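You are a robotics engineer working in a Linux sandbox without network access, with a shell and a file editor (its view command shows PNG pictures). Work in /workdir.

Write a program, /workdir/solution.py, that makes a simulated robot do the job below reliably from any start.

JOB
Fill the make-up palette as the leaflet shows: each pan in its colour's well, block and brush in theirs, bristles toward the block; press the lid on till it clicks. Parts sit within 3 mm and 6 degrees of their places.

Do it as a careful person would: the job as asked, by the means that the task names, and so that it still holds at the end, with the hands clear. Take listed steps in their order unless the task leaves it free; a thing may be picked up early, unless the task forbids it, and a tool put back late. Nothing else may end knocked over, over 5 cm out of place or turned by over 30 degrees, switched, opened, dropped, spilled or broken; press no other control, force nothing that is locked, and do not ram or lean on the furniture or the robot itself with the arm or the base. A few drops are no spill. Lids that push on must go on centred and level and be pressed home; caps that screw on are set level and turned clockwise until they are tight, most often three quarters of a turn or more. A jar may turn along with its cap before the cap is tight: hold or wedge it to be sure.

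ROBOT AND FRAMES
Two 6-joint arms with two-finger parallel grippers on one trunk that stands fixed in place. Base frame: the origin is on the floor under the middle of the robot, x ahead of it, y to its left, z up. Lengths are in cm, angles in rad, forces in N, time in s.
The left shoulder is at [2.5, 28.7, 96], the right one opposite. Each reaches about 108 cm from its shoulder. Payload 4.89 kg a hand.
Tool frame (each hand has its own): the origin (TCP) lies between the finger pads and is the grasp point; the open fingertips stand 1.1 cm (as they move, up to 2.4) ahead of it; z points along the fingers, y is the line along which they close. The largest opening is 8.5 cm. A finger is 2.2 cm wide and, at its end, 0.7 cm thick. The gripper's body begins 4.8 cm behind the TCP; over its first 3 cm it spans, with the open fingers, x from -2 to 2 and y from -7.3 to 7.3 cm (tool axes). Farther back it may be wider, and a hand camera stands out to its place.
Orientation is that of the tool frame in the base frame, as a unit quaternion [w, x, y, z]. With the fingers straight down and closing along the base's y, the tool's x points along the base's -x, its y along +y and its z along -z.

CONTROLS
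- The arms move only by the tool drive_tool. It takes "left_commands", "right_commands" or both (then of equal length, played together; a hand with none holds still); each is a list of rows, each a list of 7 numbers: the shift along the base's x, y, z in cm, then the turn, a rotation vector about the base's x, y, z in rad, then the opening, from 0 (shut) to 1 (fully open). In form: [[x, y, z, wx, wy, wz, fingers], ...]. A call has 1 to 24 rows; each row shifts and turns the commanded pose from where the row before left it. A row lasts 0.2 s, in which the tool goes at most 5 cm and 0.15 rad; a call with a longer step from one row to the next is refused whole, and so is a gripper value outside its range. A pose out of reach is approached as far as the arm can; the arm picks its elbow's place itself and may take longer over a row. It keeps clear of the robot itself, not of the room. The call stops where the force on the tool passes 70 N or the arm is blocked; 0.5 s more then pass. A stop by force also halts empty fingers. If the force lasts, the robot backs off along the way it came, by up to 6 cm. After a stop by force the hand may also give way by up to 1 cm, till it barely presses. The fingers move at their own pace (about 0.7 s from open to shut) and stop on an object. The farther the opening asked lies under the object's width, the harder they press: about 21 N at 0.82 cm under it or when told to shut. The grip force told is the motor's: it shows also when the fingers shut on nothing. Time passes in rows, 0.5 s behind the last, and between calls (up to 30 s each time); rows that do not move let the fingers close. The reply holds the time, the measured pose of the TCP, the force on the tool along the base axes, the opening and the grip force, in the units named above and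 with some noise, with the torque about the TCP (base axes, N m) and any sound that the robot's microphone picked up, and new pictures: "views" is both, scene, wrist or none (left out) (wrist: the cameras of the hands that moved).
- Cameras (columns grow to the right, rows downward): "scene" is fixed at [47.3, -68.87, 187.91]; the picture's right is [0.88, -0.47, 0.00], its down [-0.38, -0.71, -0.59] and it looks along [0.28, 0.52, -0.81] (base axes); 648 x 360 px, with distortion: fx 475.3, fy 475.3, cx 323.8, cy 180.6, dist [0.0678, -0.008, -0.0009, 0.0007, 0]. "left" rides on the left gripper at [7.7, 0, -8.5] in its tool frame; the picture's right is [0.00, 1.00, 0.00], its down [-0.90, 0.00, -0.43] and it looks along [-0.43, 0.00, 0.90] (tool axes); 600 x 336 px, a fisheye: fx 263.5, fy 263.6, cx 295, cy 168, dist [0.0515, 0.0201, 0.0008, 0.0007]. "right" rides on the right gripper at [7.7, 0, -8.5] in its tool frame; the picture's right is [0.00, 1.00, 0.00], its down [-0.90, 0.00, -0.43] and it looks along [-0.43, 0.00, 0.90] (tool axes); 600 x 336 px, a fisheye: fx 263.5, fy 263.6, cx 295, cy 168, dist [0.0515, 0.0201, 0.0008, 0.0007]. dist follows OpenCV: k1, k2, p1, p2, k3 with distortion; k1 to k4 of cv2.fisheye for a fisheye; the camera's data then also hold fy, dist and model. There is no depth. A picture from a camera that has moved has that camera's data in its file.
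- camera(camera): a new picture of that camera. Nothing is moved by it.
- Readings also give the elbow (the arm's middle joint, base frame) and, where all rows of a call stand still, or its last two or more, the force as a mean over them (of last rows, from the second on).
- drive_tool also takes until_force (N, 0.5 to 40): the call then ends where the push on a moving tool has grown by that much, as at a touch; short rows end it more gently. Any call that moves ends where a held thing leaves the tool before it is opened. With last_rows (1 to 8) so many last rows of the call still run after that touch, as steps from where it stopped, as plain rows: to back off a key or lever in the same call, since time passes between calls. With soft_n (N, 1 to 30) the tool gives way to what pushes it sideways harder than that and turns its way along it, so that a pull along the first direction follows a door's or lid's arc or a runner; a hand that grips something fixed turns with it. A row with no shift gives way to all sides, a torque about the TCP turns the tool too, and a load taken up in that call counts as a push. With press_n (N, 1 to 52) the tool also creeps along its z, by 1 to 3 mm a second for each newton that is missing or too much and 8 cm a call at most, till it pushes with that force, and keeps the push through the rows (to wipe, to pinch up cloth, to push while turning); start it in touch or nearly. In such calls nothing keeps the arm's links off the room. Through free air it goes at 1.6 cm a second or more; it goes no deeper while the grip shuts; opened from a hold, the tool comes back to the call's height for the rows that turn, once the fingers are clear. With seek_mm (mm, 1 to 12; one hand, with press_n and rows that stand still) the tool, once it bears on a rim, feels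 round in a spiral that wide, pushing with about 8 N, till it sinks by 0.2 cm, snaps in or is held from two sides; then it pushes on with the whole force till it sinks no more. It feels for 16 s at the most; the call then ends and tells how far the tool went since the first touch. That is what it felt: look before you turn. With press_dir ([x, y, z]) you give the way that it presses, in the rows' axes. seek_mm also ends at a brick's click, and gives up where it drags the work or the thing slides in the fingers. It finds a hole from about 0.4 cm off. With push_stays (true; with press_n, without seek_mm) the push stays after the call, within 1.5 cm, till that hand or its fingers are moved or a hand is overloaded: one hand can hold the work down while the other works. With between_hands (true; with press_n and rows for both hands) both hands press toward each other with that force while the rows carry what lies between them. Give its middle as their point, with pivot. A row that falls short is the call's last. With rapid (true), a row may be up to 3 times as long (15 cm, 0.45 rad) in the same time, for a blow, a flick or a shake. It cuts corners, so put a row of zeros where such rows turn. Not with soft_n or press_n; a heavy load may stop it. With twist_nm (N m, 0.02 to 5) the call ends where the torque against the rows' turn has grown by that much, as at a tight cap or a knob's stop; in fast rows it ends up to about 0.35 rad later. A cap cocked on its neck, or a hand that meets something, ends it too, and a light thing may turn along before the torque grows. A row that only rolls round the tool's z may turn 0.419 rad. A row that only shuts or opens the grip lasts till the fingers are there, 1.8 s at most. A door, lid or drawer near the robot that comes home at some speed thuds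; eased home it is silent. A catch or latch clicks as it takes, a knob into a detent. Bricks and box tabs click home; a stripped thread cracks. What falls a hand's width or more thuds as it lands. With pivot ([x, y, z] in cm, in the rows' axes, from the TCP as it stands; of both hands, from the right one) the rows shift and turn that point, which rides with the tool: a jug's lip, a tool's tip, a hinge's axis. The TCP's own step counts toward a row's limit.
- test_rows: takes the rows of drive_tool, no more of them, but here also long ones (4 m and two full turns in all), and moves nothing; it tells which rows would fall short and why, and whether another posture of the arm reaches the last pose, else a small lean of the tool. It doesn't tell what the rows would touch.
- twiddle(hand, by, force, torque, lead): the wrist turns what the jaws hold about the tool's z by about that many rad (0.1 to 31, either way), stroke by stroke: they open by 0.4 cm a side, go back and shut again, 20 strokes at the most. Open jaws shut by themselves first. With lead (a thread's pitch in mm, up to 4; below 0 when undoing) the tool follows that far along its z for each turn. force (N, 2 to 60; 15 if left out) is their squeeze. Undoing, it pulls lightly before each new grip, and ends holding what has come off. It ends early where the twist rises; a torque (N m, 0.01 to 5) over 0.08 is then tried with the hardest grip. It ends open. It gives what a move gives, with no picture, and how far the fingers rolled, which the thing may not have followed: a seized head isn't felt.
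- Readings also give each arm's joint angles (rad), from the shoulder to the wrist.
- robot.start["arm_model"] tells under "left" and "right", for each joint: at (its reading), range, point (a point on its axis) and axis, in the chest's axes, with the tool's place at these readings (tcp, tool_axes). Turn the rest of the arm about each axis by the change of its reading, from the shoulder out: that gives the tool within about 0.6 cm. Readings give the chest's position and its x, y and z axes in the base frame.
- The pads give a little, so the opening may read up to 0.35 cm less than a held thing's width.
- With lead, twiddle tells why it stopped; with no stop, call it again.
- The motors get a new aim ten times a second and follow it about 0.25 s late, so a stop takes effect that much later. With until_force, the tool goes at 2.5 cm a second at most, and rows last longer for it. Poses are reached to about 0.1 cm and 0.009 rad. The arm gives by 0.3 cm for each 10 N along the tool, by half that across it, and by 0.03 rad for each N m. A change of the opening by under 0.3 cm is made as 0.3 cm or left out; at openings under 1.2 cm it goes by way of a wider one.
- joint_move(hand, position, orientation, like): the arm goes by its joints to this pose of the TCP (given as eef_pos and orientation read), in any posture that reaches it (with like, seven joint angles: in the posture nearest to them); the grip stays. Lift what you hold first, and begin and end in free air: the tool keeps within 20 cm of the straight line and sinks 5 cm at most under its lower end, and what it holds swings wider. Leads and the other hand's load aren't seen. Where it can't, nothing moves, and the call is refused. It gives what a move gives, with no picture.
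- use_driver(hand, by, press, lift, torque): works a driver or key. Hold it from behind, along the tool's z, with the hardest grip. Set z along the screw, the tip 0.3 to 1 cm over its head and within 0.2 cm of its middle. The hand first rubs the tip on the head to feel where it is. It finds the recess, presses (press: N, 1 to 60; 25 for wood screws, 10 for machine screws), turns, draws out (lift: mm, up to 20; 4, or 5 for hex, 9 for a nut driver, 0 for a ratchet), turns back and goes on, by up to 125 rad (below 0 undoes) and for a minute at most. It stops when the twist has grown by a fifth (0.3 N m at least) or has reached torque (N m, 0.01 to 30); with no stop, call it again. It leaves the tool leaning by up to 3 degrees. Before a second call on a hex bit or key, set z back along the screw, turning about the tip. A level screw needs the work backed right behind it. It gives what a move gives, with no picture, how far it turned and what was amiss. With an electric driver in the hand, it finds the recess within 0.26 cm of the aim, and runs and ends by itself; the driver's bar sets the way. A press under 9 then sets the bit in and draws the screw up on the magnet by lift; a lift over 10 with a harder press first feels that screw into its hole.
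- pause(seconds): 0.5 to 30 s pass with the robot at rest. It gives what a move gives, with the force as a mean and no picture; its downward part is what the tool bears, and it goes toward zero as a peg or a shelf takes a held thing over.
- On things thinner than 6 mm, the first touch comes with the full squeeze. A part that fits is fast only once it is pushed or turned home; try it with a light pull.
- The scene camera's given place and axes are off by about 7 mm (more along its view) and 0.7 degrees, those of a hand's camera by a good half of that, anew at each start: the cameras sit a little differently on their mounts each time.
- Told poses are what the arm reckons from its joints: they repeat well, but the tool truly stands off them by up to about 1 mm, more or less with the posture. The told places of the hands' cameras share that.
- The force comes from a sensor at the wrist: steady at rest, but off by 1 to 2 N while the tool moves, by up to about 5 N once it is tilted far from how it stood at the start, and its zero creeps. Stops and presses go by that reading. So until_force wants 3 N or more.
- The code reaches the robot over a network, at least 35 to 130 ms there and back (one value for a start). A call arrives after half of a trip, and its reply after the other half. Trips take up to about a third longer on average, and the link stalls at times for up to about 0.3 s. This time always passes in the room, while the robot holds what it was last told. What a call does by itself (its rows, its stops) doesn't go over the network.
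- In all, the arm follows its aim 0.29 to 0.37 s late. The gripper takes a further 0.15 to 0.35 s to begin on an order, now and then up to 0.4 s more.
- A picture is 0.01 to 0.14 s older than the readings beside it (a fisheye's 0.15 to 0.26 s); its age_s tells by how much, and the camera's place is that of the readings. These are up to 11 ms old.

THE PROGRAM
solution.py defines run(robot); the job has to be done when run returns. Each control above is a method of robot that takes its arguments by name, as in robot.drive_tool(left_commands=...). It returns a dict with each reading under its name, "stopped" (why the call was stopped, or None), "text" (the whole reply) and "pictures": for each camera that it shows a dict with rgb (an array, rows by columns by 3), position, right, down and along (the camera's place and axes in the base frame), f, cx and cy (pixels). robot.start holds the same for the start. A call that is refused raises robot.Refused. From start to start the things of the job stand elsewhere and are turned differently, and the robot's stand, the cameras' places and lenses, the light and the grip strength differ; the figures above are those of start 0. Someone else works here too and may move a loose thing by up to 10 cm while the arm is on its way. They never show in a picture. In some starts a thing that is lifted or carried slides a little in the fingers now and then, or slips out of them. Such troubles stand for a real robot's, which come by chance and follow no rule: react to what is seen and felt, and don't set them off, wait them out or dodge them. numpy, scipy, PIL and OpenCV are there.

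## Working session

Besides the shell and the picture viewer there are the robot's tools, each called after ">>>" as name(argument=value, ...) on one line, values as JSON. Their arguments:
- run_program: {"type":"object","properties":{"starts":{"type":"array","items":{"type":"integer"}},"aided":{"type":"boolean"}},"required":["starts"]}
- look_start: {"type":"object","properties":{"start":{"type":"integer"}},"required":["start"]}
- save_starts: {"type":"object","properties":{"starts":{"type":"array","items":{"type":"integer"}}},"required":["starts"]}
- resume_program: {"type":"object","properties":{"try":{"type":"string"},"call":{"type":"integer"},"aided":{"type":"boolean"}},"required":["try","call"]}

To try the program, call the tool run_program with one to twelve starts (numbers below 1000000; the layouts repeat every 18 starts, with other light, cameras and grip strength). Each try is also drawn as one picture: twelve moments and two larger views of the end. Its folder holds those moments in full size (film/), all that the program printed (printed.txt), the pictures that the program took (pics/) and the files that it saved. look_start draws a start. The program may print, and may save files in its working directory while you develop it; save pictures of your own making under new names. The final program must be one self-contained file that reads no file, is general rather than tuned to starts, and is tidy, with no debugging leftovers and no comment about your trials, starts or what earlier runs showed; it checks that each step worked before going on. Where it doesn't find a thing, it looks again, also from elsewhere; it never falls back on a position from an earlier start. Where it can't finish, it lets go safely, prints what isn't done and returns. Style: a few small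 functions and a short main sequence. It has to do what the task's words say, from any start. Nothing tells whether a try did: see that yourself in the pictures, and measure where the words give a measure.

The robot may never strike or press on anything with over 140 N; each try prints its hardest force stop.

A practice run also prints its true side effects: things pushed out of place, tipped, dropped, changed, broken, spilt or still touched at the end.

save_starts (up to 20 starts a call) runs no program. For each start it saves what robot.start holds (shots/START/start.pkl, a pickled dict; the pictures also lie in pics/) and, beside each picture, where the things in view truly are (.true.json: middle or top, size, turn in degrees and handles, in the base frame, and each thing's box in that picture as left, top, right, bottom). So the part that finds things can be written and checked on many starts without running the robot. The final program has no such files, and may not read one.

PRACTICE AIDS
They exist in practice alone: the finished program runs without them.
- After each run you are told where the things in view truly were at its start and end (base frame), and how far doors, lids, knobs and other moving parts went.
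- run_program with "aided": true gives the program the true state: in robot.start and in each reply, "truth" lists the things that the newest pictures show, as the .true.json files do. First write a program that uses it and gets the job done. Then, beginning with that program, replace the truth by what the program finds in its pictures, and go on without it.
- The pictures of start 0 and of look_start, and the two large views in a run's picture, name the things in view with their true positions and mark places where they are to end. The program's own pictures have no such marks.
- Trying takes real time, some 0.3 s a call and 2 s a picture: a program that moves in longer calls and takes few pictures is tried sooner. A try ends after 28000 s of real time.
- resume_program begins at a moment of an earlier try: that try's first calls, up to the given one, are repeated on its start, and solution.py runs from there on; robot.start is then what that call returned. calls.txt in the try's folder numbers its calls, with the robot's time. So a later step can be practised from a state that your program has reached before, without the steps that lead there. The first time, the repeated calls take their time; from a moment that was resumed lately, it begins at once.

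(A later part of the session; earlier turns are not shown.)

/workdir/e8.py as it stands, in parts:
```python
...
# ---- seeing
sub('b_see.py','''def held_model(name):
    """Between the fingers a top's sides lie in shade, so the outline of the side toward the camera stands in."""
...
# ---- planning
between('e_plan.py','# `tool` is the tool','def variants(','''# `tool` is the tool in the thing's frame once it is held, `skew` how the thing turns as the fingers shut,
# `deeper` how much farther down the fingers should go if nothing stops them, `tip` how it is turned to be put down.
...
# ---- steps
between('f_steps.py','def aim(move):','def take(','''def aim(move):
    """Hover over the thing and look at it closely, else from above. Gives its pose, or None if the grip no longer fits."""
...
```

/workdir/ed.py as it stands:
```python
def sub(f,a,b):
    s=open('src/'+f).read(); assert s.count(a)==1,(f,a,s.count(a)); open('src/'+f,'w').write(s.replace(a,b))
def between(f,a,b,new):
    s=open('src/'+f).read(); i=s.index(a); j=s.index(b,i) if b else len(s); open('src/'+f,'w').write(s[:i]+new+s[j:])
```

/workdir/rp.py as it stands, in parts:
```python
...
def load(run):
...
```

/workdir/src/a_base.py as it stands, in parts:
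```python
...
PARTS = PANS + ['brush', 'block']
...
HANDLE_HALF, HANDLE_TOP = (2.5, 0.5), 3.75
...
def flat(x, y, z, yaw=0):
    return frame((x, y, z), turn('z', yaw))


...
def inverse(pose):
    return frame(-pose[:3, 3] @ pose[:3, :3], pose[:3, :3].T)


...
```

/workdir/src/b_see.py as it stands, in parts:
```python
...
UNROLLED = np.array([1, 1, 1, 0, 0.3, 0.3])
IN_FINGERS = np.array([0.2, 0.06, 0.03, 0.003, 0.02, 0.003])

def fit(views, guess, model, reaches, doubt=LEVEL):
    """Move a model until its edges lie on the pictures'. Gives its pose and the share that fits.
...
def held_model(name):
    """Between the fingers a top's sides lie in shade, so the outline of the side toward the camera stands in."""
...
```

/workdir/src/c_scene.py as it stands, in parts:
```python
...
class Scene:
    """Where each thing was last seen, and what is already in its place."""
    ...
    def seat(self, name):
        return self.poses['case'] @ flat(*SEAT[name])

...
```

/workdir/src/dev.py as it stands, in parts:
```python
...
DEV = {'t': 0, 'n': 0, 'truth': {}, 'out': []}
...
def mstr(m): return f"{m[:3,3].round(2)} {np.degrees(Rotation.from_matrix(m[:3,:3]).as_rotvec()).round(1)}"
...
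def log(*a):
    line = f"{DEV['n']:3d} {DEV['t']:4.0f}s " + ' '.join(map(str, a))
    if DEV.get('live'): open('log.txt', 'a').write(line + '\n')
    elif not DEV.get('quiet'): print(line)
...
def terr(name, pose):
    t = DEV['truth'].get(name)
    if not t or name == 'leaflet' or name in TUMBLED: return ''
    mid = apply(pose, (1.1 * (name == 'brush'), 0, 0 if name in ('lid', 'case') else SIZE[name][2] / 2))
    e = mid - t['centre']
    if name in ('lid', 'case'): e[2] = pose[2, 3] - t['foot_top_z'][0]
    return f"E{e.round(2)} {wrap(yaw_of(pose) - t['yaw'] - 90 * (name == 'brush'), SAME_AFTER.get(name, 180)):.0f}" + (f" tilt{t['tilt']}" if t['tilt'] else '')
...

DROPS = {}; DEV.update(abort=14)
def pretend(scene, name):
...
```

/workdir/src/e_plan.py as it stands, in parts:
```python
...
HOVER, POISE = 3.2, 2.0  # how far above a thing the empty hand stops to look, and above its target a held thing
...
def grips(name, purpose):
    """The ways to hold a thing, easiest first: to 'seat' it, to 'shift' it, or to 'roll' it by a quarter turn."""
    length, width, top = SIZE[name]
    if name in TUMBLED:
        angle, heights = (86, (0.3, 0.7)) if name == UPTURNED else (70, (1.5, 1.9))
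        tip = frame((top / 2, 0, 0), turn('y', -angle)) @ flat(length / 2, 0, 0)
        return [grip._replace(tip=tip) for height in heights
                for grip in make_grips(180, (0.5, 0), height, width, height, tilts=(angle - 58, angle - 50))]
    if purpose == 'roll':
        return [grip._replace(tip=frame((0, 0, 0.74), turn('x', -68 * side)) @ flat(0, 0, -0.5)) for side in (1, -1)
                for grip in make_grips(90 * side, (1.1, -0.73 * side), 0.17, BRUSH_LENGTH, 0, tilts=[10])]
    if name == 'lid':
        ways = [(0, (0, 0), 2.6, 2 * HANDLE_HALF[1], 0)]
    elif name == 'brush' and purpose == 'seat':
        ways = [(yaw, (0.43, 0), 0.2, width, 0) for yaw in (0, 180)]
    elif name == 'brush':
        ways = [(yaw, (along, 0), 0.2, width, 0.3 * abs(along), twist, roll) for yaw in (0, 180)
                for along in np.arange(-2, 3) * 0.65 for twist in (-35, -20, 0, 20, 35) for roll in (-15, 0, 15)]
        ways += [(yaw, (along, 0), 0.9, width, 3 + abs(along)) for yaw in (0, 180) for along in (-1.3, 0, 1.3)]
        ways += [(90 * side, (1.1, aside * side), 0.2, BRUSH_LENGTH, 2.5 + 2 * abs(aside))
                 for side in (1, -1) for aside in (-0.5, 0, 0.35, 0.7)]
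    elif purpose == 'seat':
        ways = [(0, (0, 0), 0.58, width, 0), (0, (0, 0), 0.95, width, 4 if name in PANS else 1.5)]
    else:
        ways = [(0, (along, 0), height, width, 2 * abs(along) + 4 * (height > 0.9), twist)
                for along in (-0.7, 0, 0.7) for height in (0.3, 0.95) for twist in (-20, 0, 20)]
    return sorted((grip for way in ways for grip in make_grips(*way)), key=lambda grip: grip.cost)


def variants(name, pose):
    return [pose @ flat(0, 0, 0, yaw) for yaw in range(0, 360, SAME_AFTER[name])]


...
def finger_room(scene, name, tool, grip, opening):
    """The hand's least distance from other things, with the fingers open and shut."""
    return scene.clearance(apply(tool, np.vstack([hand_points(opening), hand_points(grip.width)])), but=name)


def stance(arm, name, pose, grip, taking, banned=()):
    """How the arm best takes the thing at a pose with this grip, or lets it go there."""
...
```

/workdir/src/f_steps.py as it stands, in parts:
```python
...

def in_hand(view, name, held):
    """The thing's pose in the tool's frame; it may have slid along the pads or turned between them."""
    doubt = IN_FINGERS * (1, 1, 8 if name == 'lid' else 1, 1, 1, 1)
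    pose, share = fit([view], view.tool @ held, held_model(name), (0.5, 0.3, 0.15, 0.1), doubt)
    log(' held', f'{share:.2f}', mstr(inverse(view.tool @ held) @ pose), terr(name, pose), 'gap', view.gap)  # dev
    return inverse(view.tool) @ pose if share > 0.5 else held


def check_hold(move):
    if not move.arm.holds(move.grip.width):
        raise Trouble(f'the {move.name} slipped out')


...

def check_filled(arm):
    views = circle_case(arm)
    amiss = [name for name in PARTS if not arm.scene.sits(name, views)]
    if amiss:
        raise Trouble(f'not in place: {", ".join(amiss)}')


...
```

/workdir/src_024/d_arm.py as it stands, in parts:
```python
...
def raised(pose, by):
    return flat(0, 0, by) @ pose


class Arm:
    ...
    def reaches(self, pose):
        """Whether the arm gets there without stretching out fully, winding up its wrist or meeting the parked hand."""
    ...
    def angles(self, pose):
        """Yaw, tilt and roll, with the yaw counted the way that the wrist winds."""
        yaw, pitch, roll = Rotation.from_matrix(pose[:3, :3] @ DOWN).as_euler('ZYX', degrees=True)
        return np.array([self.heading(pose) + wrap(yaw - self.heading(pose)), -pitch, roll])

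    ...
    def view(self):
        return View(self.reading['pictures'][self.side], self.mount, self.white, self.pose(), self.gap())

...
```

```bash
cd /workdir; python3 lg.py '024_start108' | cut -c1-200 | tail -9; grep "keep leaf" runs/024_start108/log.txt runs/023_start90/log.txt | cut -c1-120;  grep -h "MOVE lid" runs/02[0-4]*/log.txt | awk '{print $5}' | tr '\n' ' '; cat > t69.py <<'E'
from tl import *
import types
f=open('runs/024_start108/calls.pkl','rb'); st=pickle.load(f)[2]
for k in st['pictures'].values(): k['rgb']=np.zeros((2,2,3))
sc=Scene(); sc.height=74.05; sc.poses['case']=flat(95.3,7.6,74.05,-92); sc.seated=set(PARTS)
for n in PARTS: sc.poses[n]=sc.seat(n)
l=[x for x in open('runs/024_start108/log.txt') if 'keep leaflet' in x][-1]; import re; v=list(map(float,re.findall(r'-?\d+\.?\d*',l.split('leaflet')[1]))); sc.poses['leaflet']=flat(*v[1:5])
arms=[Arm(types.SimpleNamespace(start=st),s,sc) for s in ('left','right')]; arms[0].partner,arms[1].partner=arms[1],arms[0]
for g in grips('lid','seat'):
    if g.opening>2.2:
        for a in arms:
            for var in variants('lid',sc.seat('lid')):
                t=var@g.tool; print(a.side,a.angles(t).round(),a.reaches(t),a.reaches(raised(t,HOVER)),round(finger_room(sc,'lid',t,g,1.5),2),end=' | ')
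        print()
E
python3 t69.py
```

```text
120 350s orange  L10/-31>-1c0.6 i0.07
130 375s yellow  L20/-13>-1c3.8 i0.51 i0.09
141 404s purple  L10/-0>-1c0.4 i0.07
150 425s blue  L5/95>-1c0.9 i0.48 i0.08
161 453s teal  L0/9>-1c0.4 i0.04
170 472s green  L35/-21>-1c1.8 i0.5 i0.04
181 498s brush  R20/84>-2c1.4 g1.01 i0.05
192 526s block  L35/-35>-2c3.2 g3.49 case:0.91/0.06,0.29 h0.98/0.27 i0.44 i0.11 !place of lid is blocked [survey] !place of lid is blocked [survey] !place of lid is blocked [survey] !place of lid is b
end 276 828s
runs/024_start108/log.txt: 28   81s keep leaflet 0.55 [105.16   6.77  74.11] yaw 0.0 lean 0 
runs/024_start108/log.txt:216  596s keep leaflet 0.55 [105.4    7.01  74.11] yaw 0.0 lean 0 
runs/024_start108/log.txt:226  635s keep leaflet 0.55 [105.39   6.78  74.11] yaw 0.0 lean 0 
runs/024_start108/log.txt:236  674s keep leaflet 0.56 [105.38   6.78  74.11] yaw 0.0 lean 0 
runs/024_start108/log.txt:246  712s keep leaflet 0.56 [105.16   6.77  74.11] yaw 0.0 lean 0 
runs/024_start108/log.txt:256  751s keep leaflet 0.56 [105.39   6.77  74.11] yaw 0.0 lean 0 
runs/024_start108/log.txt:266  790s keep leaflet 0.55 [105.4    6.77  74.11] yaw 0.0 lean 0 
runs/024_start108/log.txt:276  828s keep leaflet 0.56 [105.41   6.8   74.11] yaw 0.0 lean 0 
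runs/023_start90/log.txt: 28   78s keep leaflet 0.50 [105.21   7.19  74.1 ] yaw 0.0 lean 0 
runs/023_start90/log.txt:169  468s keep leaflet 0.51 [105.19   6.92  74.1 ] yaw 0.0 lean 0 
runs/023_start90/log.txt:245  715s keep leaflet 0.50 [105.05   7.15  74.1 ] yaw 0.0 lean 0 
runs/023_start90/log.txt:289  864s keep leaflet 0.46 [105.1    7.09  74.1 ] yaw 0.0 lean 0 
L35/-93>-91c2.3 L0/-89>-92c0.7 L0/-92>-90c0.8 L10/-83>-90c1.0 L25/-87>-92c1.6 L0/-94>-95c0.8 L0/-91>-90c0.9 L5/-85>-92c0.8 L15/-94>-90c1.1 L0/-91>-85c0.8 L10/-83>-90c1.0 R-0/94>90c3.2 L10/-91>-90c1.0 L25/-87>-93c1.6 L0/-93>-94c0.8 L10/-85>-90c0.9 L10/-94>-91c1.0 L1/-92>-91c3.3 L10/-91>-91c1.0 L0/-91>-84c0.8 L40/-93>-91c2.7 L2/-92>-91c5.0 L40/-91>-91c2.7 L5/-95>-90c0.8 L0/-87>-90c0.8 L0/-84>-93c0.8 L0/-89>-88c0.8 L10/-94>-86c1.0 L0/-92>-90c0.8 R0/88>90c2.9 L0/-90>-90c0.8 L0/-94>-95c0.8 L0/-91>-91c0.8 L0/-89>-93c0.8 L5/-85>-90c0.8 L15/-94>-90c1.1 L0/-86>-87c0.8 L0/-91>-85c0.8 L0/-90>-89c0.8 L0/-95>-90c0.7 L10/-83>-91c1.0 L25/-87>-92c1.6 left [-92.   0.   0.] False False 4.2 | left [88.  0.  0.] False False 4.2 | right [-92.   0.   0.] False False 4.2 | right [88.  0.  0.] False False 4.2 | 
left [-92.   5.   0.] False False 4.2 | left [88.  5.  0.] False False 4.2 | right [-92.   5.   0.] False False 4.2 | right [88.  5.  0.] False False 4.2 | 
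left [-92.  10.   0.] False False 4.2 | left [88. 10.  0.] False False 4.2 | right [-92.  10.   0.] False False 4.2 | right [88. 10.  0.] False False 4.2 | 
left [-92.  15.   0.] False False 4.2 | left [88. 15. -0.] False False 4.2 | right [-92.  15.   0.] False False 4.2 | right [88. 15. -0.] False False 4.2 | 
left [-92.  20.   0.] False False 4.2 | left [88. 20.  0.] False False 4.2 | right [-92.  20.   0.] False False 4.2 | right [88. 20.  0.] False False 4.2 | 
left [-92.  25.   0.] False False 4.2 | left [88. 25.  0.] False False 4.2 | right [-92.  25.   0.] False False 4.2 | right [88. 25.  0.] False False 4.2 | 
left [-92.  30.   0.] False False 4.2 | left [88. 30.  0.] False False 4.2 | right [-92.  30.   0.] False False 4.2 | right [88. 30.  0.] False False 4.2 | 
left [-92.  35.   0.] False False 4.2 | left [88. 35.  0.] False False 4.2 | right [-92.  35.   0.] False False 4.2 | right [88. 35.  0.] False False 4.2 | 
left [-92.  40.   0.] False False 4.2 | left [88. 40.  0.] False False 4.2 | right [-92.  40.   0.] False False 4.2 | right [88. 40.  0.] False False 4.2 | 
```

```bash
cd /workdir; python3 - <<'E'
from ed import *
sub('e_plan.py',"        ways = [(0, (0, 0), 2.6, 2 * HANDLE_HALF[1], 0)]\n","        ways = [(0, (0, 0), 2.6, 2 * HANDLE_HALF[1], 0), (90, (0, 0), 2.6, 2 * HANDLE_HALF[0], 2)]\n        if DEV.get('ends'): ways = ways[1:]  # dev\n")
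between('f_steps.py','def in_hand(','def check_hold(','''def in_hand(view, name, held):
    """The thing's pose in the tool's frame; it may have slid along the pads or turned between them."""
    doubt = (BY_ENDS if abs(held[1, 0]) > 0.7 else BY_SIDES) * (1, 1, 8 if name == 'lid' else 1, 1, 1, 1)
    pose, share = fit([view], view.tool @ held, held_model(name), (0.5, 0.3, 0.15, 0.1), doubt)
    log(' held', f'{share:.2f}', mstr(inverse(view.tool @ held) @ pose), terr(name, pose), 'gap', view.gap)  # dev
    return inverse(view.tool) @ pose if share > 0.5 else held


''')
sub('b_see.py',"IN_FINGERS = np.array([0.2, 0.06, 0.03, 0.003, 0.02, 0.003])","BY_SIDES = np.array([0.2, 0.06, 0.03, 0.003, 0.02, 0.003])\nBY_ENDS = np.array([0.06, 0.2, 0.03, 0.02, 0.003, 0.02])")
sub('f_steps.py',"def check_filled(arm):\n","def check_filled(arm):\n    if DEV.get('only'): return  # dev\n")
sub('dev.py',"DEV.update(abort=14)","DEV.update(abort=3, only=['lid'], ends=1)")
E
grep -n "IN_FINGERS" src/*.py; python3 mk.py; cat > t70.py <<'E'
from tl import *
import types
f=open('runs/024_start108/calls.pkl','rb'); st=pickle.load(f)[2]
for k in st['pictures'].values(): k['rgb']=np.zeros((2,2,3))
DEV['ends']=0
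for x,y,yaw,lx in ((94.5,7.3,-91,105.2),(95.3,7.6,-92,105.2),(97,7,-90,105.2),(97,7,90,105.2),(97,0,-80,106),(97,15,-100,106),(96,25,-90,105)):
    sc=Scene(); sc.height=74.05; sc.poses['case']=flat(x,y,74.05,yaw); sc.poses['leaflet']=flat(lx,y,74.05)
    arms=[Arm(types.SimpleNamespace(start=st),s,sc) for s in ('left','right')]; arms[0].partner,arms[1].partner=arms[1],arms[0]
    txt=''
    for n in PARTS+['lid']:
        e=min(((e.cost+g.cost,e) for g in grips(n,'seat') for a in arms if (e:=stance(a,n,sc.seat(n),g,False))),key=lambda t:t[0],default=None)
        txt+=f' {n[:3]}:'+(f'{e[0]:.1f}/{e[1].arm.angles(e[1].pose@e[1].grip.tool)[1]:.0f}' if e else 'NONE')
        sc.seated.add(n); sc.poses[n]=sc.seat(n)
    print(x,y,yaw,txt)
E
python3 t70.py
```

```text
1670 lines
94.5 7.3 -91  bla:1.2/30 bro:1.1/25 bei:0.7/20 whi:0.6/15 pin:0.4/15 red:0.6/10 ora:0.5/10 yel:0.4/5 pur:0.2/5 blu:0.4/0 tea:0.3/0 gre:0.3/0 bru:1.0/20 blo:2.7/30 lid:1.9/35
95.3 7.6 -92  bla:1.2/30 bro:1.1/25 bei:0.7/20 whi:0.7/20 pin:0.5/20 red:0.7/15 ora:0.5/10 yel:0.4/5 pur:0.2/5 blu:0.5/5 tea:0.3/0 gre:0.3/0 bru:1.0/20 blo:3.0/35 lid:2.4/15
97 7 -90  bla:1.9/40 bro:1.5/30 bei:1.1/25 whi:0.7/20 pin:0.8/25 red:0.8/20 ora:0.7/15 yel:0.5/10 pur:0.3/10 blu:0.6/10 tea:0.5/5 gre:0.3/0 bru:1.0/20 blo:3.4/40 lid:2.5/20
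97 7 90  bla:0.2/5 bro:0.6/10 bei:0.7/15 whi:0.7/15 pin:0.4/15 red:0.8/20 ora:1.1/25 yel:1.1/25 pur:0.8/25 blu:1.5/30 tea:2.2/40 gre:2.2/40 bru:0.8/20 blo:1.0/5 lid:2.5/20
97 0 -80  bla:1.5/35 bro:NONE bei:1.9/35 whi:1.2/25 pin:0.8/25 red:1.1/25 ora:0.8/20 yel:0.7/15 pur:0.2/10 blu:0.6/15 tea:0.6/10 gre:0.5/5 bru:0.9/20 blo:2.6/30 lid:2.8/25
97 15 -100  bla:0.8/25 bro:0.7/20 bei:0.7/20 whi:0.7/20 pin:0.3/15 red:0.5/10 ora:0.5/10 yel:0.5/10 pur:0.1/5 blu:0.3/0 tea:0.3/0 gre:0.3/0 bru:0.9/20 blo:2.3/25 lid:2.2/10
96 25 -90  bla:0.3/15 bro:0.6/15 bei:0.5/10 whi:0.5/10 pin:0.1/5 red:0.4/5 ora:0.3/0 yel:0.3/0 pur:0.0/0 blu:0.3/0 tea:0.3/0 gre:0.3/0 bru:0.9/20 blo:1.6/20 lid:0.8/15
```

>>> run_program(starts=[0,5,9,13,2,17], aided=true)

```text
start 0: the program ran to its end; ended at 183 s after 56 calls; force stops 0; side effects: none; picture: runs/025_start0/film.png
truly, at the start (base frame, cm): palette case middle [94.5, 7.4, 75.0], turned -91.0 degrees; white pan middle [84.6, -30.4, 74.6], turned 144.0 degrees; beige pan middle [81.2, 44.2, 74.6], turned -21.0 degrees; brown pan middle [79.4, -29.9, 74.6], turned -173.0 degrees; black pan middle [91.9, 34.8, 75.0], turned -103.0 degrees; yellow pan middle [79.0, 36.5, 75.0], turned 167.0 degrees; orange pan middle [89.9, -30.3, 74.6], turned -83.0 degrees; red pan middle [90.2, 28.7, 75.0], turned -170.0 degrees; pink pan middle [86.1, -14.2, 75.0], turned -100.0 degrees; green pan middle [91.0, -14.9, 75.0], turned 160.0 degrees; teal pan middle [85.0, 28.1, 75.0], turned 99.0 degrees; blue pan middle [75.7, 41.9, 74.6], turned 95.0 degrees; purple pan middle [80.3, -14.2, 75.0], turned -91.0 degrees; blending block middle [97.2, 27.1, 75.1], turned -35.0 degrees; lip brush middle [96.8, -17.3, 75.0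], turned -6.0 degrees; palette lid middle [73.9, 7.7, 75.9], turned -93.0 degrees
truly, at the end (base frame, cm): palette case middle [90.8, 4.6, 75.0], turned -89.0 degrees; white pan middle [84.6, -30.4, 74.6], turned 144.0 degrees; beige pan middle [81.2, 44.2, 74.6], turned -21.0 degrees; brown pan middle [79.4, -29.9, 74.6], turned -173.0 degrees; black pan middle [91.9, 34.8, 75.0], turned -103.0 degrees; yellow pan middle [79.0, 36.5, 75.0], turned 167.0 degrees; orange pan middle [89.9, -30.3, 74.6], turned -83.0 degrees; red pan middle [90.2, 28.7, 75.0], turned -170.0 degrees; pink pan middle [86.1, -14.2, 75.0], turned -100.0 degrees; green pan middle [91.0, -14.9, 75.0], turned 160.0 degrees; teal pan middle [85.0, 28.1, 75.0], turned 99.0 degrees; blue pan middle [75.7, 41.9, 74.6], turned 95.0 degrees; purple pan middle [80.3, -14.2, 75.0], turned -91.0 degrees; blending block middle [97.2, 27.1, 75.1], turned -35.0 degrees; lip brush middle [96.8, -17.3, 75.0], turned -6.0 degrees; palette lid middle [90.8, 4.6, 76.7], turned -89.0 degrees
Once more: the left camera could not be tuned.
Not in place: black, brown, beige, white, pink, red, orange, yellow, purple, blue, teal, green, brush, block

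start 5: the program ran to its end; ended at 141 s after 40 calls; force stops 0; side effects: none; picture: runs/025_start5/film.png
truly, at the start (base frame, cm): palette case middle [93.2, 13.9, 75.0], turned -86.0 degrees; white pan middle [85.5, -15.3, 75.0], turned -71.0 degrees; beige pan middle [86.3, 41.6, 75.0], turned 32.0 degrees; brown pan middle [80.5, -25.7, 74.6], turned 165.0 degrees; black pan middle [91.3, 39.8, 75.0], turned -103.0 degrees; yellow pan middle [76.3, 48.9, 74.6], turned -178.0 degrees; orange pan middle [80.3, -16.7, 75.0], turned -160.0 degrees; red pan middle [91.2, 33.2, 75.0], turned -81.0 degrees; pink pan middle [86.1, -9.2, 75.0], turned -100.0 degrees; green pan middle [91.9, -9.2, 75.0], turned -79.0 degrees; teal pan middle [86.1, 32.7, 75.0], turned -30.0 degrees; blue pan middle [79.6, 33.3, 75.0], turned -78.0 degrees; purple pan middle [80.3, -9.2, 75.0], turned -91.0 degrees; blending block middle [106.9, 37.1, 74.8], turned 167.0 degrees; lip brush middle [98.0, -8.7, 75.0], turned -163.0 degrees; palette lid middle [73.8, 12.9, 75.9], turned -94.0 degrees
truly, at the end (base frame, cm): palette case middle [93.2, 14.0, 75.0], turned -86.0 degrees; white pan middle [85.5, -15.3, 75.0], turned -71.0 degrees; beige pan middle [86.3, 41.6, 75.0], turned 32.0 degrees; brown pan middle [80.5, -25.7, 74.6], turned 165.0 degrees; black pan middle [91.3, 39.8, 75.0], turned -103.0 degrees; yellow pan middle [76.3, 48.9, 74.6], turned -178.0 degrees; orange pan middle [80.3, -16.7, 75.0], turned -160.0 degrees; red pan middle [91.2, 33.2, 75.0], turned -81.0 degrees; pink pan middle [86.1, -9.2, 75.0], turned -100.0 degrees; green pan middle [91.9, -9.2, 75.0], turned -79.0 degrees; teal pan middle [86.1, 32.7, 75.0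], turned -30.0 degrees; blue pan middle [79.6, 33.3, 75.0], turned -78.0 degrees; purple pan middle [80.3, -9.2, 75.0], turned -91.0 degrees; blending block middle [106.9, 37.1, 74.8], turned 167.0 degrees; lip brush middle [98.0, -8.7, 75.0], turned -163.0 degrees; palette lid middle [93.2, 14.0, 76.7], turned -86.0 degrees
Not in place: black, brown, beige, white, pink, red, orange, yellow, purple, blue, teal, green, brush, block

start 9: the program ran to its end; ended at 142 s after 40 calls; force stops 0; side effects: none; picture: runs/025_start9/film.png
truly, at the start (base frame, cm): palette case middle [92.5, 6.0, 75.0], turned -93.0 degrees; white pan middle [90.1, -27.6, 74.6], turned -68.0 degrees; beige pan middle [86.1, 34.8, 75.0], turned -90.0 degrees; brown pan middle [84.6, -29.8, 74.6], turned 28.0 degrees; black pan middle [91.9, 34.8, 75.0], turned -103.0 degrees; yellow pan middle [86.1, 42.1, 74.6], turned -49.0 degrees; orange pan middle [90.5, -19.8, 75.0], turned -109.0 degrees; red pan middle [91.9, 28.2, 75.0], turned -81.0 degrees; pink pan middle [86.1, -14.2, 75.0], turned -100.0 degrees; green pan middle [91.9, -14.2, 75.0], turned -79.0 degrees; teal pan middle [86.4, 26.3, 75.0], turned -167.0 degrees; blue pan middle [79.6, 25.8, 75.0], turned -95.0 degrees; purple pan middle [80.3, -14.2, 75.0], turned -91.0 degrees; blending block middle [96.8, 31.5, 75.1], turned -84.0 degrees; lip brush middle [96.8, -17.3, 75.0], turned -6.0 degrees; palette lid middle [74.2, 5.4, 75.9], turned 93.0 degrees
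truly, at the end (base frame, cm): palette case middle [92.5, 5.9, 75.0], turned -93.0 degrees; white pan middle [90.1, -27.6, 74.6], turned -68.0 degrees; beige pan middle [86.1, 34.8, 75.0], turned -90.0 degrees; brown pan middle [84.6, -29.8, 74.6], turned 28.0 degrees; black pan middle [91.9, 34.8, 75.0], turned -103.0 degrees; yellow pan middle [86.1, 42.1, 74.6], turned -49.0 degrees; orange pan middle [90.5, -19.8, 75.0], turned -109.0 degrees; red pan middle [91.9, 28.2, 75.0], turned -81.0 degrees; pink pan middle [86.1, -14.2, 75.0], turned -100.0 degrees; green pan middle [91.9, -14.2, 75.0], turned -79.0 degrees; teal pan middle [86.4, 26.3, 75.0], turned -167.0 degrees; blue pan middle [79.6, 25.8, 75.0], turned -95.0 degrees; purple pan middle [80.3, -14.2, 75.0], turned -91.0 degrees; blending block middle [96.8, 31.5, 75.1], turned -84.0 degrees; lip brush middle [96.8, -17.3, 75.0], turned -6.0 degrees; palette lid middle [92.5, 5.9, 76.7], turned 87.0 degrees
Not in place: black, brown, beige, white, pink, red, orange, yellow, purple, blue, teal, green, brush, block

start 13: the program ran to its end; ended at 135 s after 40 calls; force stops 0; side effects: none; picture: runs/025_start13/film.png
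truly, at the start (base frame, cm): palette case middle [90.0, 6.8, 75.0], turned -90.0 degrees; white pan middle [80.7, -29.6, 74.6], turned -120.0 degrees; beige pan middle [73.7, 41.3, 74.6], turned -12.0 degrees; brown pan middle [81.1, -20.8, 75.0], turned -76.0 degrees; black pan middle [86.9, 34.8, 75.0], turned -103.0 degrees; yellow pan middle [82.0, 42.2, 74.6], turned 139.0 degrees; orange pan middle [75.0, -23.2, 75.0], turned -107.0 degrees; red pan middle [86.1, 25.6, 75.0], turned 158.0 degrees; pink pan middle [81.1, -14.2, 75.0], turned -100.0 degrees; green pan middle [86.9, -14.2, 75.0], turned -79.0 degrees; teal pan middle [78.2, 27.1, 75.0], turned 149.0 degrees; blue pan middle [73.5, 28.5, 75.0], turned -80.0 degrees; purple pan middle [75.3, -14.2, 75.0], turned -91.0 degrees; blending block middle [91.8, 31.5, 75.1], turned -84.0 degrees; lip brush middle [91.8, -17.3, 75.0], turned -6.0 degrees; palette lid middle [68.7, 5.4, 75.9], turned -85.0 degrees
truly, at the end (base frame, cm): palette case middle [90.1, 6.9, 75.0], turned -90.0 degrees; white pan middle [80.7, -29.6, 74.6], turned -120.0 degrees; beige pan middle [73.7, 41.3, 74.6], turned -12.0 degrees; brown pan middle [81.1, -20.8, 75.0], turned -76.0 degrees; black pan middle [86.9, 34.8, 75.0], turned -103.0 degrees; yellow pan middle [82.0, 42.2, 74.6], turned 139.0 degrees; orange pan middle [75.0, -23.2, 75.0], turned -107.0 degrees; red pan middle [86.1, 25.6, 75.0], turned 158.0 degrees; pink pan middle [81.1, -14.2, 75.0], turned -100.0 degrees; green pan middle [86.9, -14.2, 75.0], turned -79.0 degrees; teal pan middle [78.2, 27.1, 75.0], turned 149.0 degrees; blue pan middle [73.5, 28.5, 75.0], turned -80.0 degrees; purple pan middle [75.3, -14.2, 75.0], turned -91.0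 degrees; blending block middle [91.8, 31.5, 75.1], turned -84.0 degrees; lip brush middle [91.8, -17.3, 75.0], turned -6.0 degrees; palette lid middle [90.1, 6.9, 76.7], turned -90.0 degrees
Not in place: black, brown, beige, white, pink, red, orange, yellow, purple, blue, teal, green, brush, block

start 2: the program ran to its end; ended at 165 s after 48 calls; force stops 0; side effects: none; picture: runs/025_start2/film.png
truly, at the start (base frame, cm): palette case middle [88.0, 10.4, 75.0], turned 89.0 degrees; white pan middle [86.0, -18.5, 75.0], turned 9.0 degrees; beige pan middle [80.8, 46.8, 74.6], turned -88.0 degrees; brown pan middle [81.5, -18.7, 75.0], turned -88.0 degrees; black pan middle [86.9, 39.8, 75.0], turned -103.0 degrees; yellow pan middle [75.3, 39.8, 75.0], turned -87.0 degrees; orange pan middle [76.7, -24.1, 74.6], turned -91.0 degrees; red pan middle [88.7, 26.4, 74.6], turned 24.0 degrees; pink pan middle [81.1, -9.2, 75.0], turned -100.0 degrees; green pan middle [99.8, -14.2, 74.6], turned -121.0 degrees; teal pan middle [77.3, 34.4, 75.0], turned -57.0 degrees; blue pan middle [70.7, 46.2, 74.6], turned 53.0 degrees; purple pan middle [75.3, -9.2, 75.0], turned -91.0 degrees; blending block middle [100.4, 37.7, 74.8], turned 101.0 degrees; lip brush middle [92.4, -8.8, 75.0], turned -40.0 degrees; palette lid middle [69.5, 13.8, 75.9], turned -87.0 degrees
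truly, at the end (base frame, cm): palette case middle [88.0, 10.6, 75.0], turned 89.0 degrees; white pan middle [86.0, -18.5, 75.0], turned 9.0 degrees; beige pan middle [80.8, 46.8, 74.6], turned -88.0 degrees; brown pan middle [81.5, -18.7, 75.0], turned -88.0 degrees; black pan middle [86.9, 39.8, 75.0], turned -103.0 degrees; yellow pan middle [75.3, 39.8, 75.0], turned -87.0 degrees; orange pan middle [76.7, -24.1, 74.6], turned -91.0 degrees; red pan middle [88.7, 26.4, 74.6], turned 24.0 degrees; pink pan middle [81.1, -9.2, 75.0], turned -100.0 degrees; green pan middle [99.8, -14.2, 74.6], turned -121.0 degrees; teal pan middle [77.3, 34.4, 75.0], turned -57.0 degrees; blue pan middle [70.7, 46.2, 74.6], turned 53.0 degrees; purple pan middle [75.3, -9.2, 75.0], turned -91.0 degrees; blending block middle [100.4, 37.7, 74.8], turned 101.0 degrees; lip brush middle [92.4, -8.8, 75.0], turned -40.0 degrees; palette lid middle [88.0, 10.6, 76.7], turned -91.0 degrees
Not in place: black, brown, beige, white, pink, red, orange, yellow, purple, blue, teal, green, brush, block

start 17: the program ran to its end; ended at 146 s after 43 calls; force stops 0; side effects: none; picture: runs/025_start17/film.png
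truly, at the start (base frame, cm): palette case middle [92.8, 10.2, 75.0], turned -86.0 degrees; white pan middle [80.3, -15.8, 75.0], turned -77.0 degrees; beige pan middle [85.1, 39.7, 75.0], turned -92.0 degrees; brown pan middle [87.3, -14.3, 75.0], turned 95.0 degrees; black pan middle [90.9, 39.5, 75.0], turned -105.0 degrees; yellow pan middle [79.3, 40.0, 75.0], turned -89.0 degrees; orange pan middle [85.9, -25.5, 74.6], turned 52.0 degrees; red pan middle [90.6, 32.9, 75.0], turned -84.0 degrees; pink pan middle [86.1, -9.2, 75.0], turned -100.0 degrees; green pan middle [92.8, -12.5, 75.0], turned 112.0 degrees; teal pan middle [85.9, 32.8, 75.0], turned 100.0 degrees; blue pan middle [79.0, 33.4, 75.0], turned -81.0 degrees; purple pan middle [80.3, -9.2, 75.0], turned -91.0 degrees; blending block middle [96.5, 31.9, 75.1], turned 85.0 degrees; lip brush middle [96.8, -12.3, 75.0], turned -6.0 degrees; palette lid middle [73.5, 11.6, 75.9], turned -90.0 degrees
truly, at the end (base frame, cm): palette case middle [93.0, 10.3, 75.0], turned -86.0 degrees; white pan middle [80.3, -15.8, 75.0], turned -77.0 degrees; beige pan middle [85.1, 39.7, 75.0], turned -92.0 degrees; brown pan middle [87.3, -14.3, 75.0], turned 95.0 degrees; black pan middle [90.9, 39.5, 75.0], turned -105.0 degrees; yellow pan middle [79.3, 40.0, 75.0], turned -89.0 degrees; orange pan middle [85.9, -25.5, 74.6], turned 52.0 degrees; red pan middle [90.6, 32.9, 75.0], turned -84.0 degrees; pink pan middle [86.1, -9.2, 75.0], turned -100.0 degrees; green pan middle [92.8, -12.5, 75.0], turned 112.0 degrees; teal pan middle [85.9, 32.8, 75.0], turned 100.0 degrees; blue pan middle [79.0, 33.4, 75.0], turned -81.0 degrees; purple pan middle [80.3, -9.2, 75.0], turned -91.0 degrees; blending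 block middle [96.5, 31.9, 75.1], turned 85.0 degrees; lip brush middle [96.8, -12.3, 75.0], turned -6.0 degrees; palette lid middle [93.0, 10.3, 76.7], turned -86.0 degrees
Not in place: black, brown, beige, white, pink, red, orange, yellow, purple, blue, teal, green, brush, block
```

```bash
cd /workdir; python3 lg.py '025*' 'lid' | cut -c1-200 | grep -v ==; grep -h "held\| gap\|press" runs/025*/log.txt | cut -c10-130 | head -20; echo; for r in 024; do python3 lg.py "$r*" 'lid' | grep -v == | cut -c1-150; done; python3 lg.py '024*' '!|sits|:0' | grep -v "HEARD\|==" | cut -c1-170
```

```text
42 116s lid  L5/-3>1c2.3 lid:0.69/-0.,0.01 g4.99 h0.66/-0.01 i0.36 i0.33 !HEARD snap press-0.03
28 76s lid  L5/5>0c2.3 g5.02 h0.69/-0. i0.09 !HEARD snap press-0.31
29 80s lid  L5/0>4c2.3 lid:0.66/-0.01,0. g4.99 i0.34 i0.33 !HEARD snap press0.19
28 80s lid  L-0/3>-1c2.1 lid:0.67/0.16,0.05 g5.01 i0.42 i0.37 i0.34 i0.09 !HEARD snap press-0.27
28 81s lid  L5/-4>4c2.2 lid:0.68/-0.,0. g5.0 h0.27/-0.03 i0.09 !HEARD snap press-0.23
28 80s lid  L10/3>-3c2.4 lid:0.68/-0.03,-0.03 g5.0 h0.37/-0.05 i0.12 !HEARD snap press-0.23
  gap 4.99 17.3 [0.2, 0.3, 0.3]
  held 0.66 [-0.01 -0.26  0.28] [-0.8  0.1  0.1] E[-0.35  0.01  0.44] -0 gap 4.99
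  press [ 0.09 -0.01 -0.03] [-0.1  0.   0.1] True [0.3, -0.6, 0.4]
  gap 5.02 24.9 [-1.0, -0.2, 1.1]
  held 0.69 [-0.   -0.16 -0.05] [0.1 0.2 0.1] E[-0.11  0.14  0.03] 0 gap 5.02
  press [-0.02 -0.04 -0.31] [-0.1 -0.2  0.2] True [-0.6, -1.0, 0.2]
  gap 4.99 33.4 [0.5, 0.5, 0.8]
  held 0.78 [-0.06 -0.14  0.25] [0.4 0.1 0.1] E[-0.15  0.08  0.3 ] -0 gap 4.99
  press [0.03 0.   0.19] [-0.2 -0.3  0. ] True [-3.9, 2.2, 2.7]
  gap 5.01 20.3 [-0.2, 0.2, 0.1]
  held 0.75 [-0.01 -0.14  0.27] [ 0.1  0.1 -0. ] E[-0.24 -0.05  0.41] 0 gap 5.01
  held 0.82 [-0.02  0.27 -0.03] [-0.1  0.1  0.1] E[ 0.11 -0.08  0.15] 0 gap 5.01
  press [ 0.11 -0.   -0.27] [ 0.1 -0.4  0. ] True [0.2, -0.4, 0.6]
  gap 5.0 31.7 [0.3, 0.2, 0.3]
  held 0.27 [-0.03 -0.18  0.07] [-0.3  0.1 -0. ] E[-0.24  0.    0.21] -0 gap 5.0
  press [ 0.02 -0.07 -0.23] [ 0.4 -0.  -0. ] True [0.9, -1.3, -1.5]
  gap 5.0 20.9 [-1.0, 0.2, 0.3]
  held 0.37 [-0.05 -0.33  0.37] [ 0.   0.1 -0.4] E[-0.37 -0.05  0.67] -0 tilt1 gap 5.0
  press [-0.02  0.01 -0.23] [ 0.  -0.1 -0. ] True [0.5, 0.4, -2.4]

184 496s lid  L0/-94>-95c0.8 i0.09 !HEARD snap press-0.04
207 555s lid  L0/-91>-91c0.8 i0.22 !HEARD snap press0.1
196 533s lid  L0/-89>-93c0.8 g0.99 i0.28 i0.23 !HEARD snap press0.07
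177 477s lid  L5/-85>-90c0.8 i0.12 !HEARD snap press-0.01
198 532s lid  L15/-94>-90c1.1 i0.24 i0.24 !HEARD snap press0.13
205 560s lid  L0/-86>-87c0.8 g1.01 i0.2 !HEARD snap press0.07
170 466s lid  L0/-91>-85c0.8 i0.31 i0.28 !HEARD snap press0.13
238 637s lid  L0/-90>-89c0.8 i0.27 i0.26 !HEARD snap press0.12
192 526s block  L35/-35>-2c3.2 g3.49 case:0.91/0.06,0.29 h0.98/0.27 i0.44 i0.11 !place of lid is blocked [survey] !place of lid is blocked [survey] !p
181 501s lid  L0/-95>-90c0.7 g0.99 i0.18 !HEARD snap press0.03
194 521s lid  L10/-83>-91c1.0 g1.01 i0.17 !HEARD snap press0.01
202 541s lid  L25/-87>-92c1.6 i0.15 !HEARD snap press-0.
149 400s brush  L20/-9>-154c4.0 relay -brush brush:0.00/0.,0.
 !right camera could not be tuned [survey]
183 490s block  L25/6>0c2.3 g3.48 case:0.89/-0.11,0.3 i0.38 i0.08 sits block 0.77 0.37 0.3
 case:0.97/-0.27,0.08 [survey]
192 521s block  L35/-3>3c4.2 g3.56 case:0.95/-0.26,0.14 i0.09
 !left camera could not be tuned case:0.98/-0.27,-0.08 [survey]
176 451s green  L-0/-59>1c0.5 g2.8 !left hand was stopped: stopped in row 13 (left hand): held thing left  [survey]
223 597s block  L15/-5>1c2.0 g3.52 case:0.85/-0.28,-0.04 h0.63/-0.31 i0.7 i0.13
 case:0.98/0.05,0.27 [survey]
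192 526s block  L35/-35>-2c3.2 g3.49 case:0.91/0.06,0.29 h0.98/0.27 i0.44 i0.11 !place of lid is blocked [survey] !place of lid is blocked [survey] !place of lid is block
189 504s block  L30/5>-2c2.7 g3.48 i0.12 sits block 0.90 0.24 0.1
```

```bash
cd /workdir/src; ls; cat dev.py; wc -l *.py
```

```text
a_base.py
arm.py
b_see.py
c_scene.py
d_arm.py
dev.py
e_plan.py
f_steps.py
import pickle, traceback
DEV = {'t': 0, 'n': 0, 'truth': {}, 'out': []}
np.set_printoptions(suppress=True, linewidth=200)
def mstr(m): return f"{m[:3,3].round(2)} {np.degrees(Rotation.from_matrix(m[:3,:3]).as_rotvec()).round(1)}"
def pstr(p): return f"{p[:3,3].round(2)} yaw {yaw_of(p):.1f} lean {lean_of(p):.0f}"
def log(*a):
    line = f"{DEV['n']:3d} {DEV['t']:4.0f}s " + ' '.join(map(str, a))
    if DEV.get('live'): open('log.txt', 'a').write(line + '\n')
    elif not DEV.get('quiet'): print(line)
def desc(m):
    a = m.arm.angles(m.source @ m.grip.skew @ m.grip.tool); b = m.arm.angles(m.target @ m.grip.tool)
    return f"{m.arm.side[0].upper()}{a[1]:.0f}/{a[0]:.0f}>{b[0]:.0f}c{m.cost:.1f}" + ('w' if m.grip.width > 5 else '') + (f'[tw{yaw_of(m.grip.skew):.0f} ro{lean_of(m.grip.skew):.0f}]' if not np.allclose(m.grip.skew, np.eye(4)) else '') + ('' if m.final else ' relay' if np.allclose(m.grip.tip, np.eye(4)) else f' ROLL{b[1]:.0f}')
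def terr(name, pose):
    t = DEV['truth'].get(name)
    if not t or name == 'leaflet' or name in TUMBLED: return ''
    mid = apply(pose, (1.1 * (name == 'brush'), 0, 0 if name in ('lid', 'case') else SIZE[name][2] / 2))
    e = mid - t['centre']
    if name in ('lid', 'case'): e[2] = pose[2, 3] - t['foot_top_z'][0]
    return f"E{e.round(2)} {wrap(yaw_of(pose) - t['yaw'] - 90 * (name == 'brush'), SAME_AFTER.get(name, 180)):.0f}" + (f" tilt{t['tilt']}" if t['tilt'] else '')
class Recorder:
    def __init__(s, robot):
        s.robot, s.start, s.Refused = robot, robot.start, robot.Refused
        DEV['live'] = type(robot).__name__ != 'Replay'
        s.note('start', {}, robot.start)
    def note(s, name, kw, r):
        DEV['t'] = r.get('time_s', DEV['t'])
        for t in r.get('truth') or []:
            DEV['truth'][t['name'].replace(' pan', '').replace('palette ', '').replace('blending ', '').replace('lip ', '').replace(' refill', '')] = t
        if DEV['live']:
            slim = {**r, 'pictures': {k: {**p, 'rgb': None} for k, p in (r.get('pictures') or {}).items()}}
            pickle.dump((name, kw, slim), open('calls.pkl', 'ab'))
    def __getattr__(s, name):
        def call(**kw):
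            r = getattr(s.robot, name)(**kw); DEV['n'] += 1; s.note(name, kw, r)
            if r.get('heard'): log('HEARD', r['heard'])
            return r
        return call

DROPS = {}; DEV.update(abort=3, only=['lid'], ends=1)
def pretend(scene, name):
    if name in DEV.get('flip', {}):
        DEV['forget'] = DEV['flip'].pop(name); scene.toppled[name] = UPTURNED; scene.poses[UPTURNED] = scene.poses.pop(name)
def sabotage(move, goal):
    """practice only: let the thing fall at some point over the case"""
    arm, scene = move.arm, move.arm.scene
    if not move.final or not DROPS.get(move.name): return
    rng = DEV.setdefault('rng', np.random.default_rng(int(abs(scene.poses['case'][0, 3]) * 1e4)))
    if rng.random() > DROPS.pop(move.name): return
    arm.partner.park()
    poses = arm.route(goal, HEADROOM + 1.5 * (move.name == 'lid'))
    over = [i for i, p in enumerate(poses) if scene.within(p[:3, 3], ['case', 'lid'], 8 if move.name == 'lid' else 1.5) and i > 1]
    k = rng.choice(over); rows = []
    poses = [arm.pose()] + poses[:k + 2]
    for i, (before, after) in enumerate(zip(poses, poses[1:])):
        spin = Rotation.from_matrix(after[:3, :3] @ before[:3, :3].T).as_rotvec()
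        rows.append([*(after - before)[:3, 3].tolist(), *spin.tolist(), arm.opening if i < k - 1 else (move.grip.width + 0.6) / FULL_OPENING])
    log('NOTE drop', move.name, k, len(poses))
    for i in range(0, len(rows), 24): arm.reading = arm.robot.drive_tool(**{arm.side + '_commands': rows[i:i + 24]})
    arm.opening = rows[-1][6]
    check_hold(move)
  131 a_base.py
   38 arm.py
  464 b_see.py
  275 c_scene.py
  176 d_arm.py
   60 dev.py
  147 e_plan.py
  405 f_steps.py
 1696 total
```

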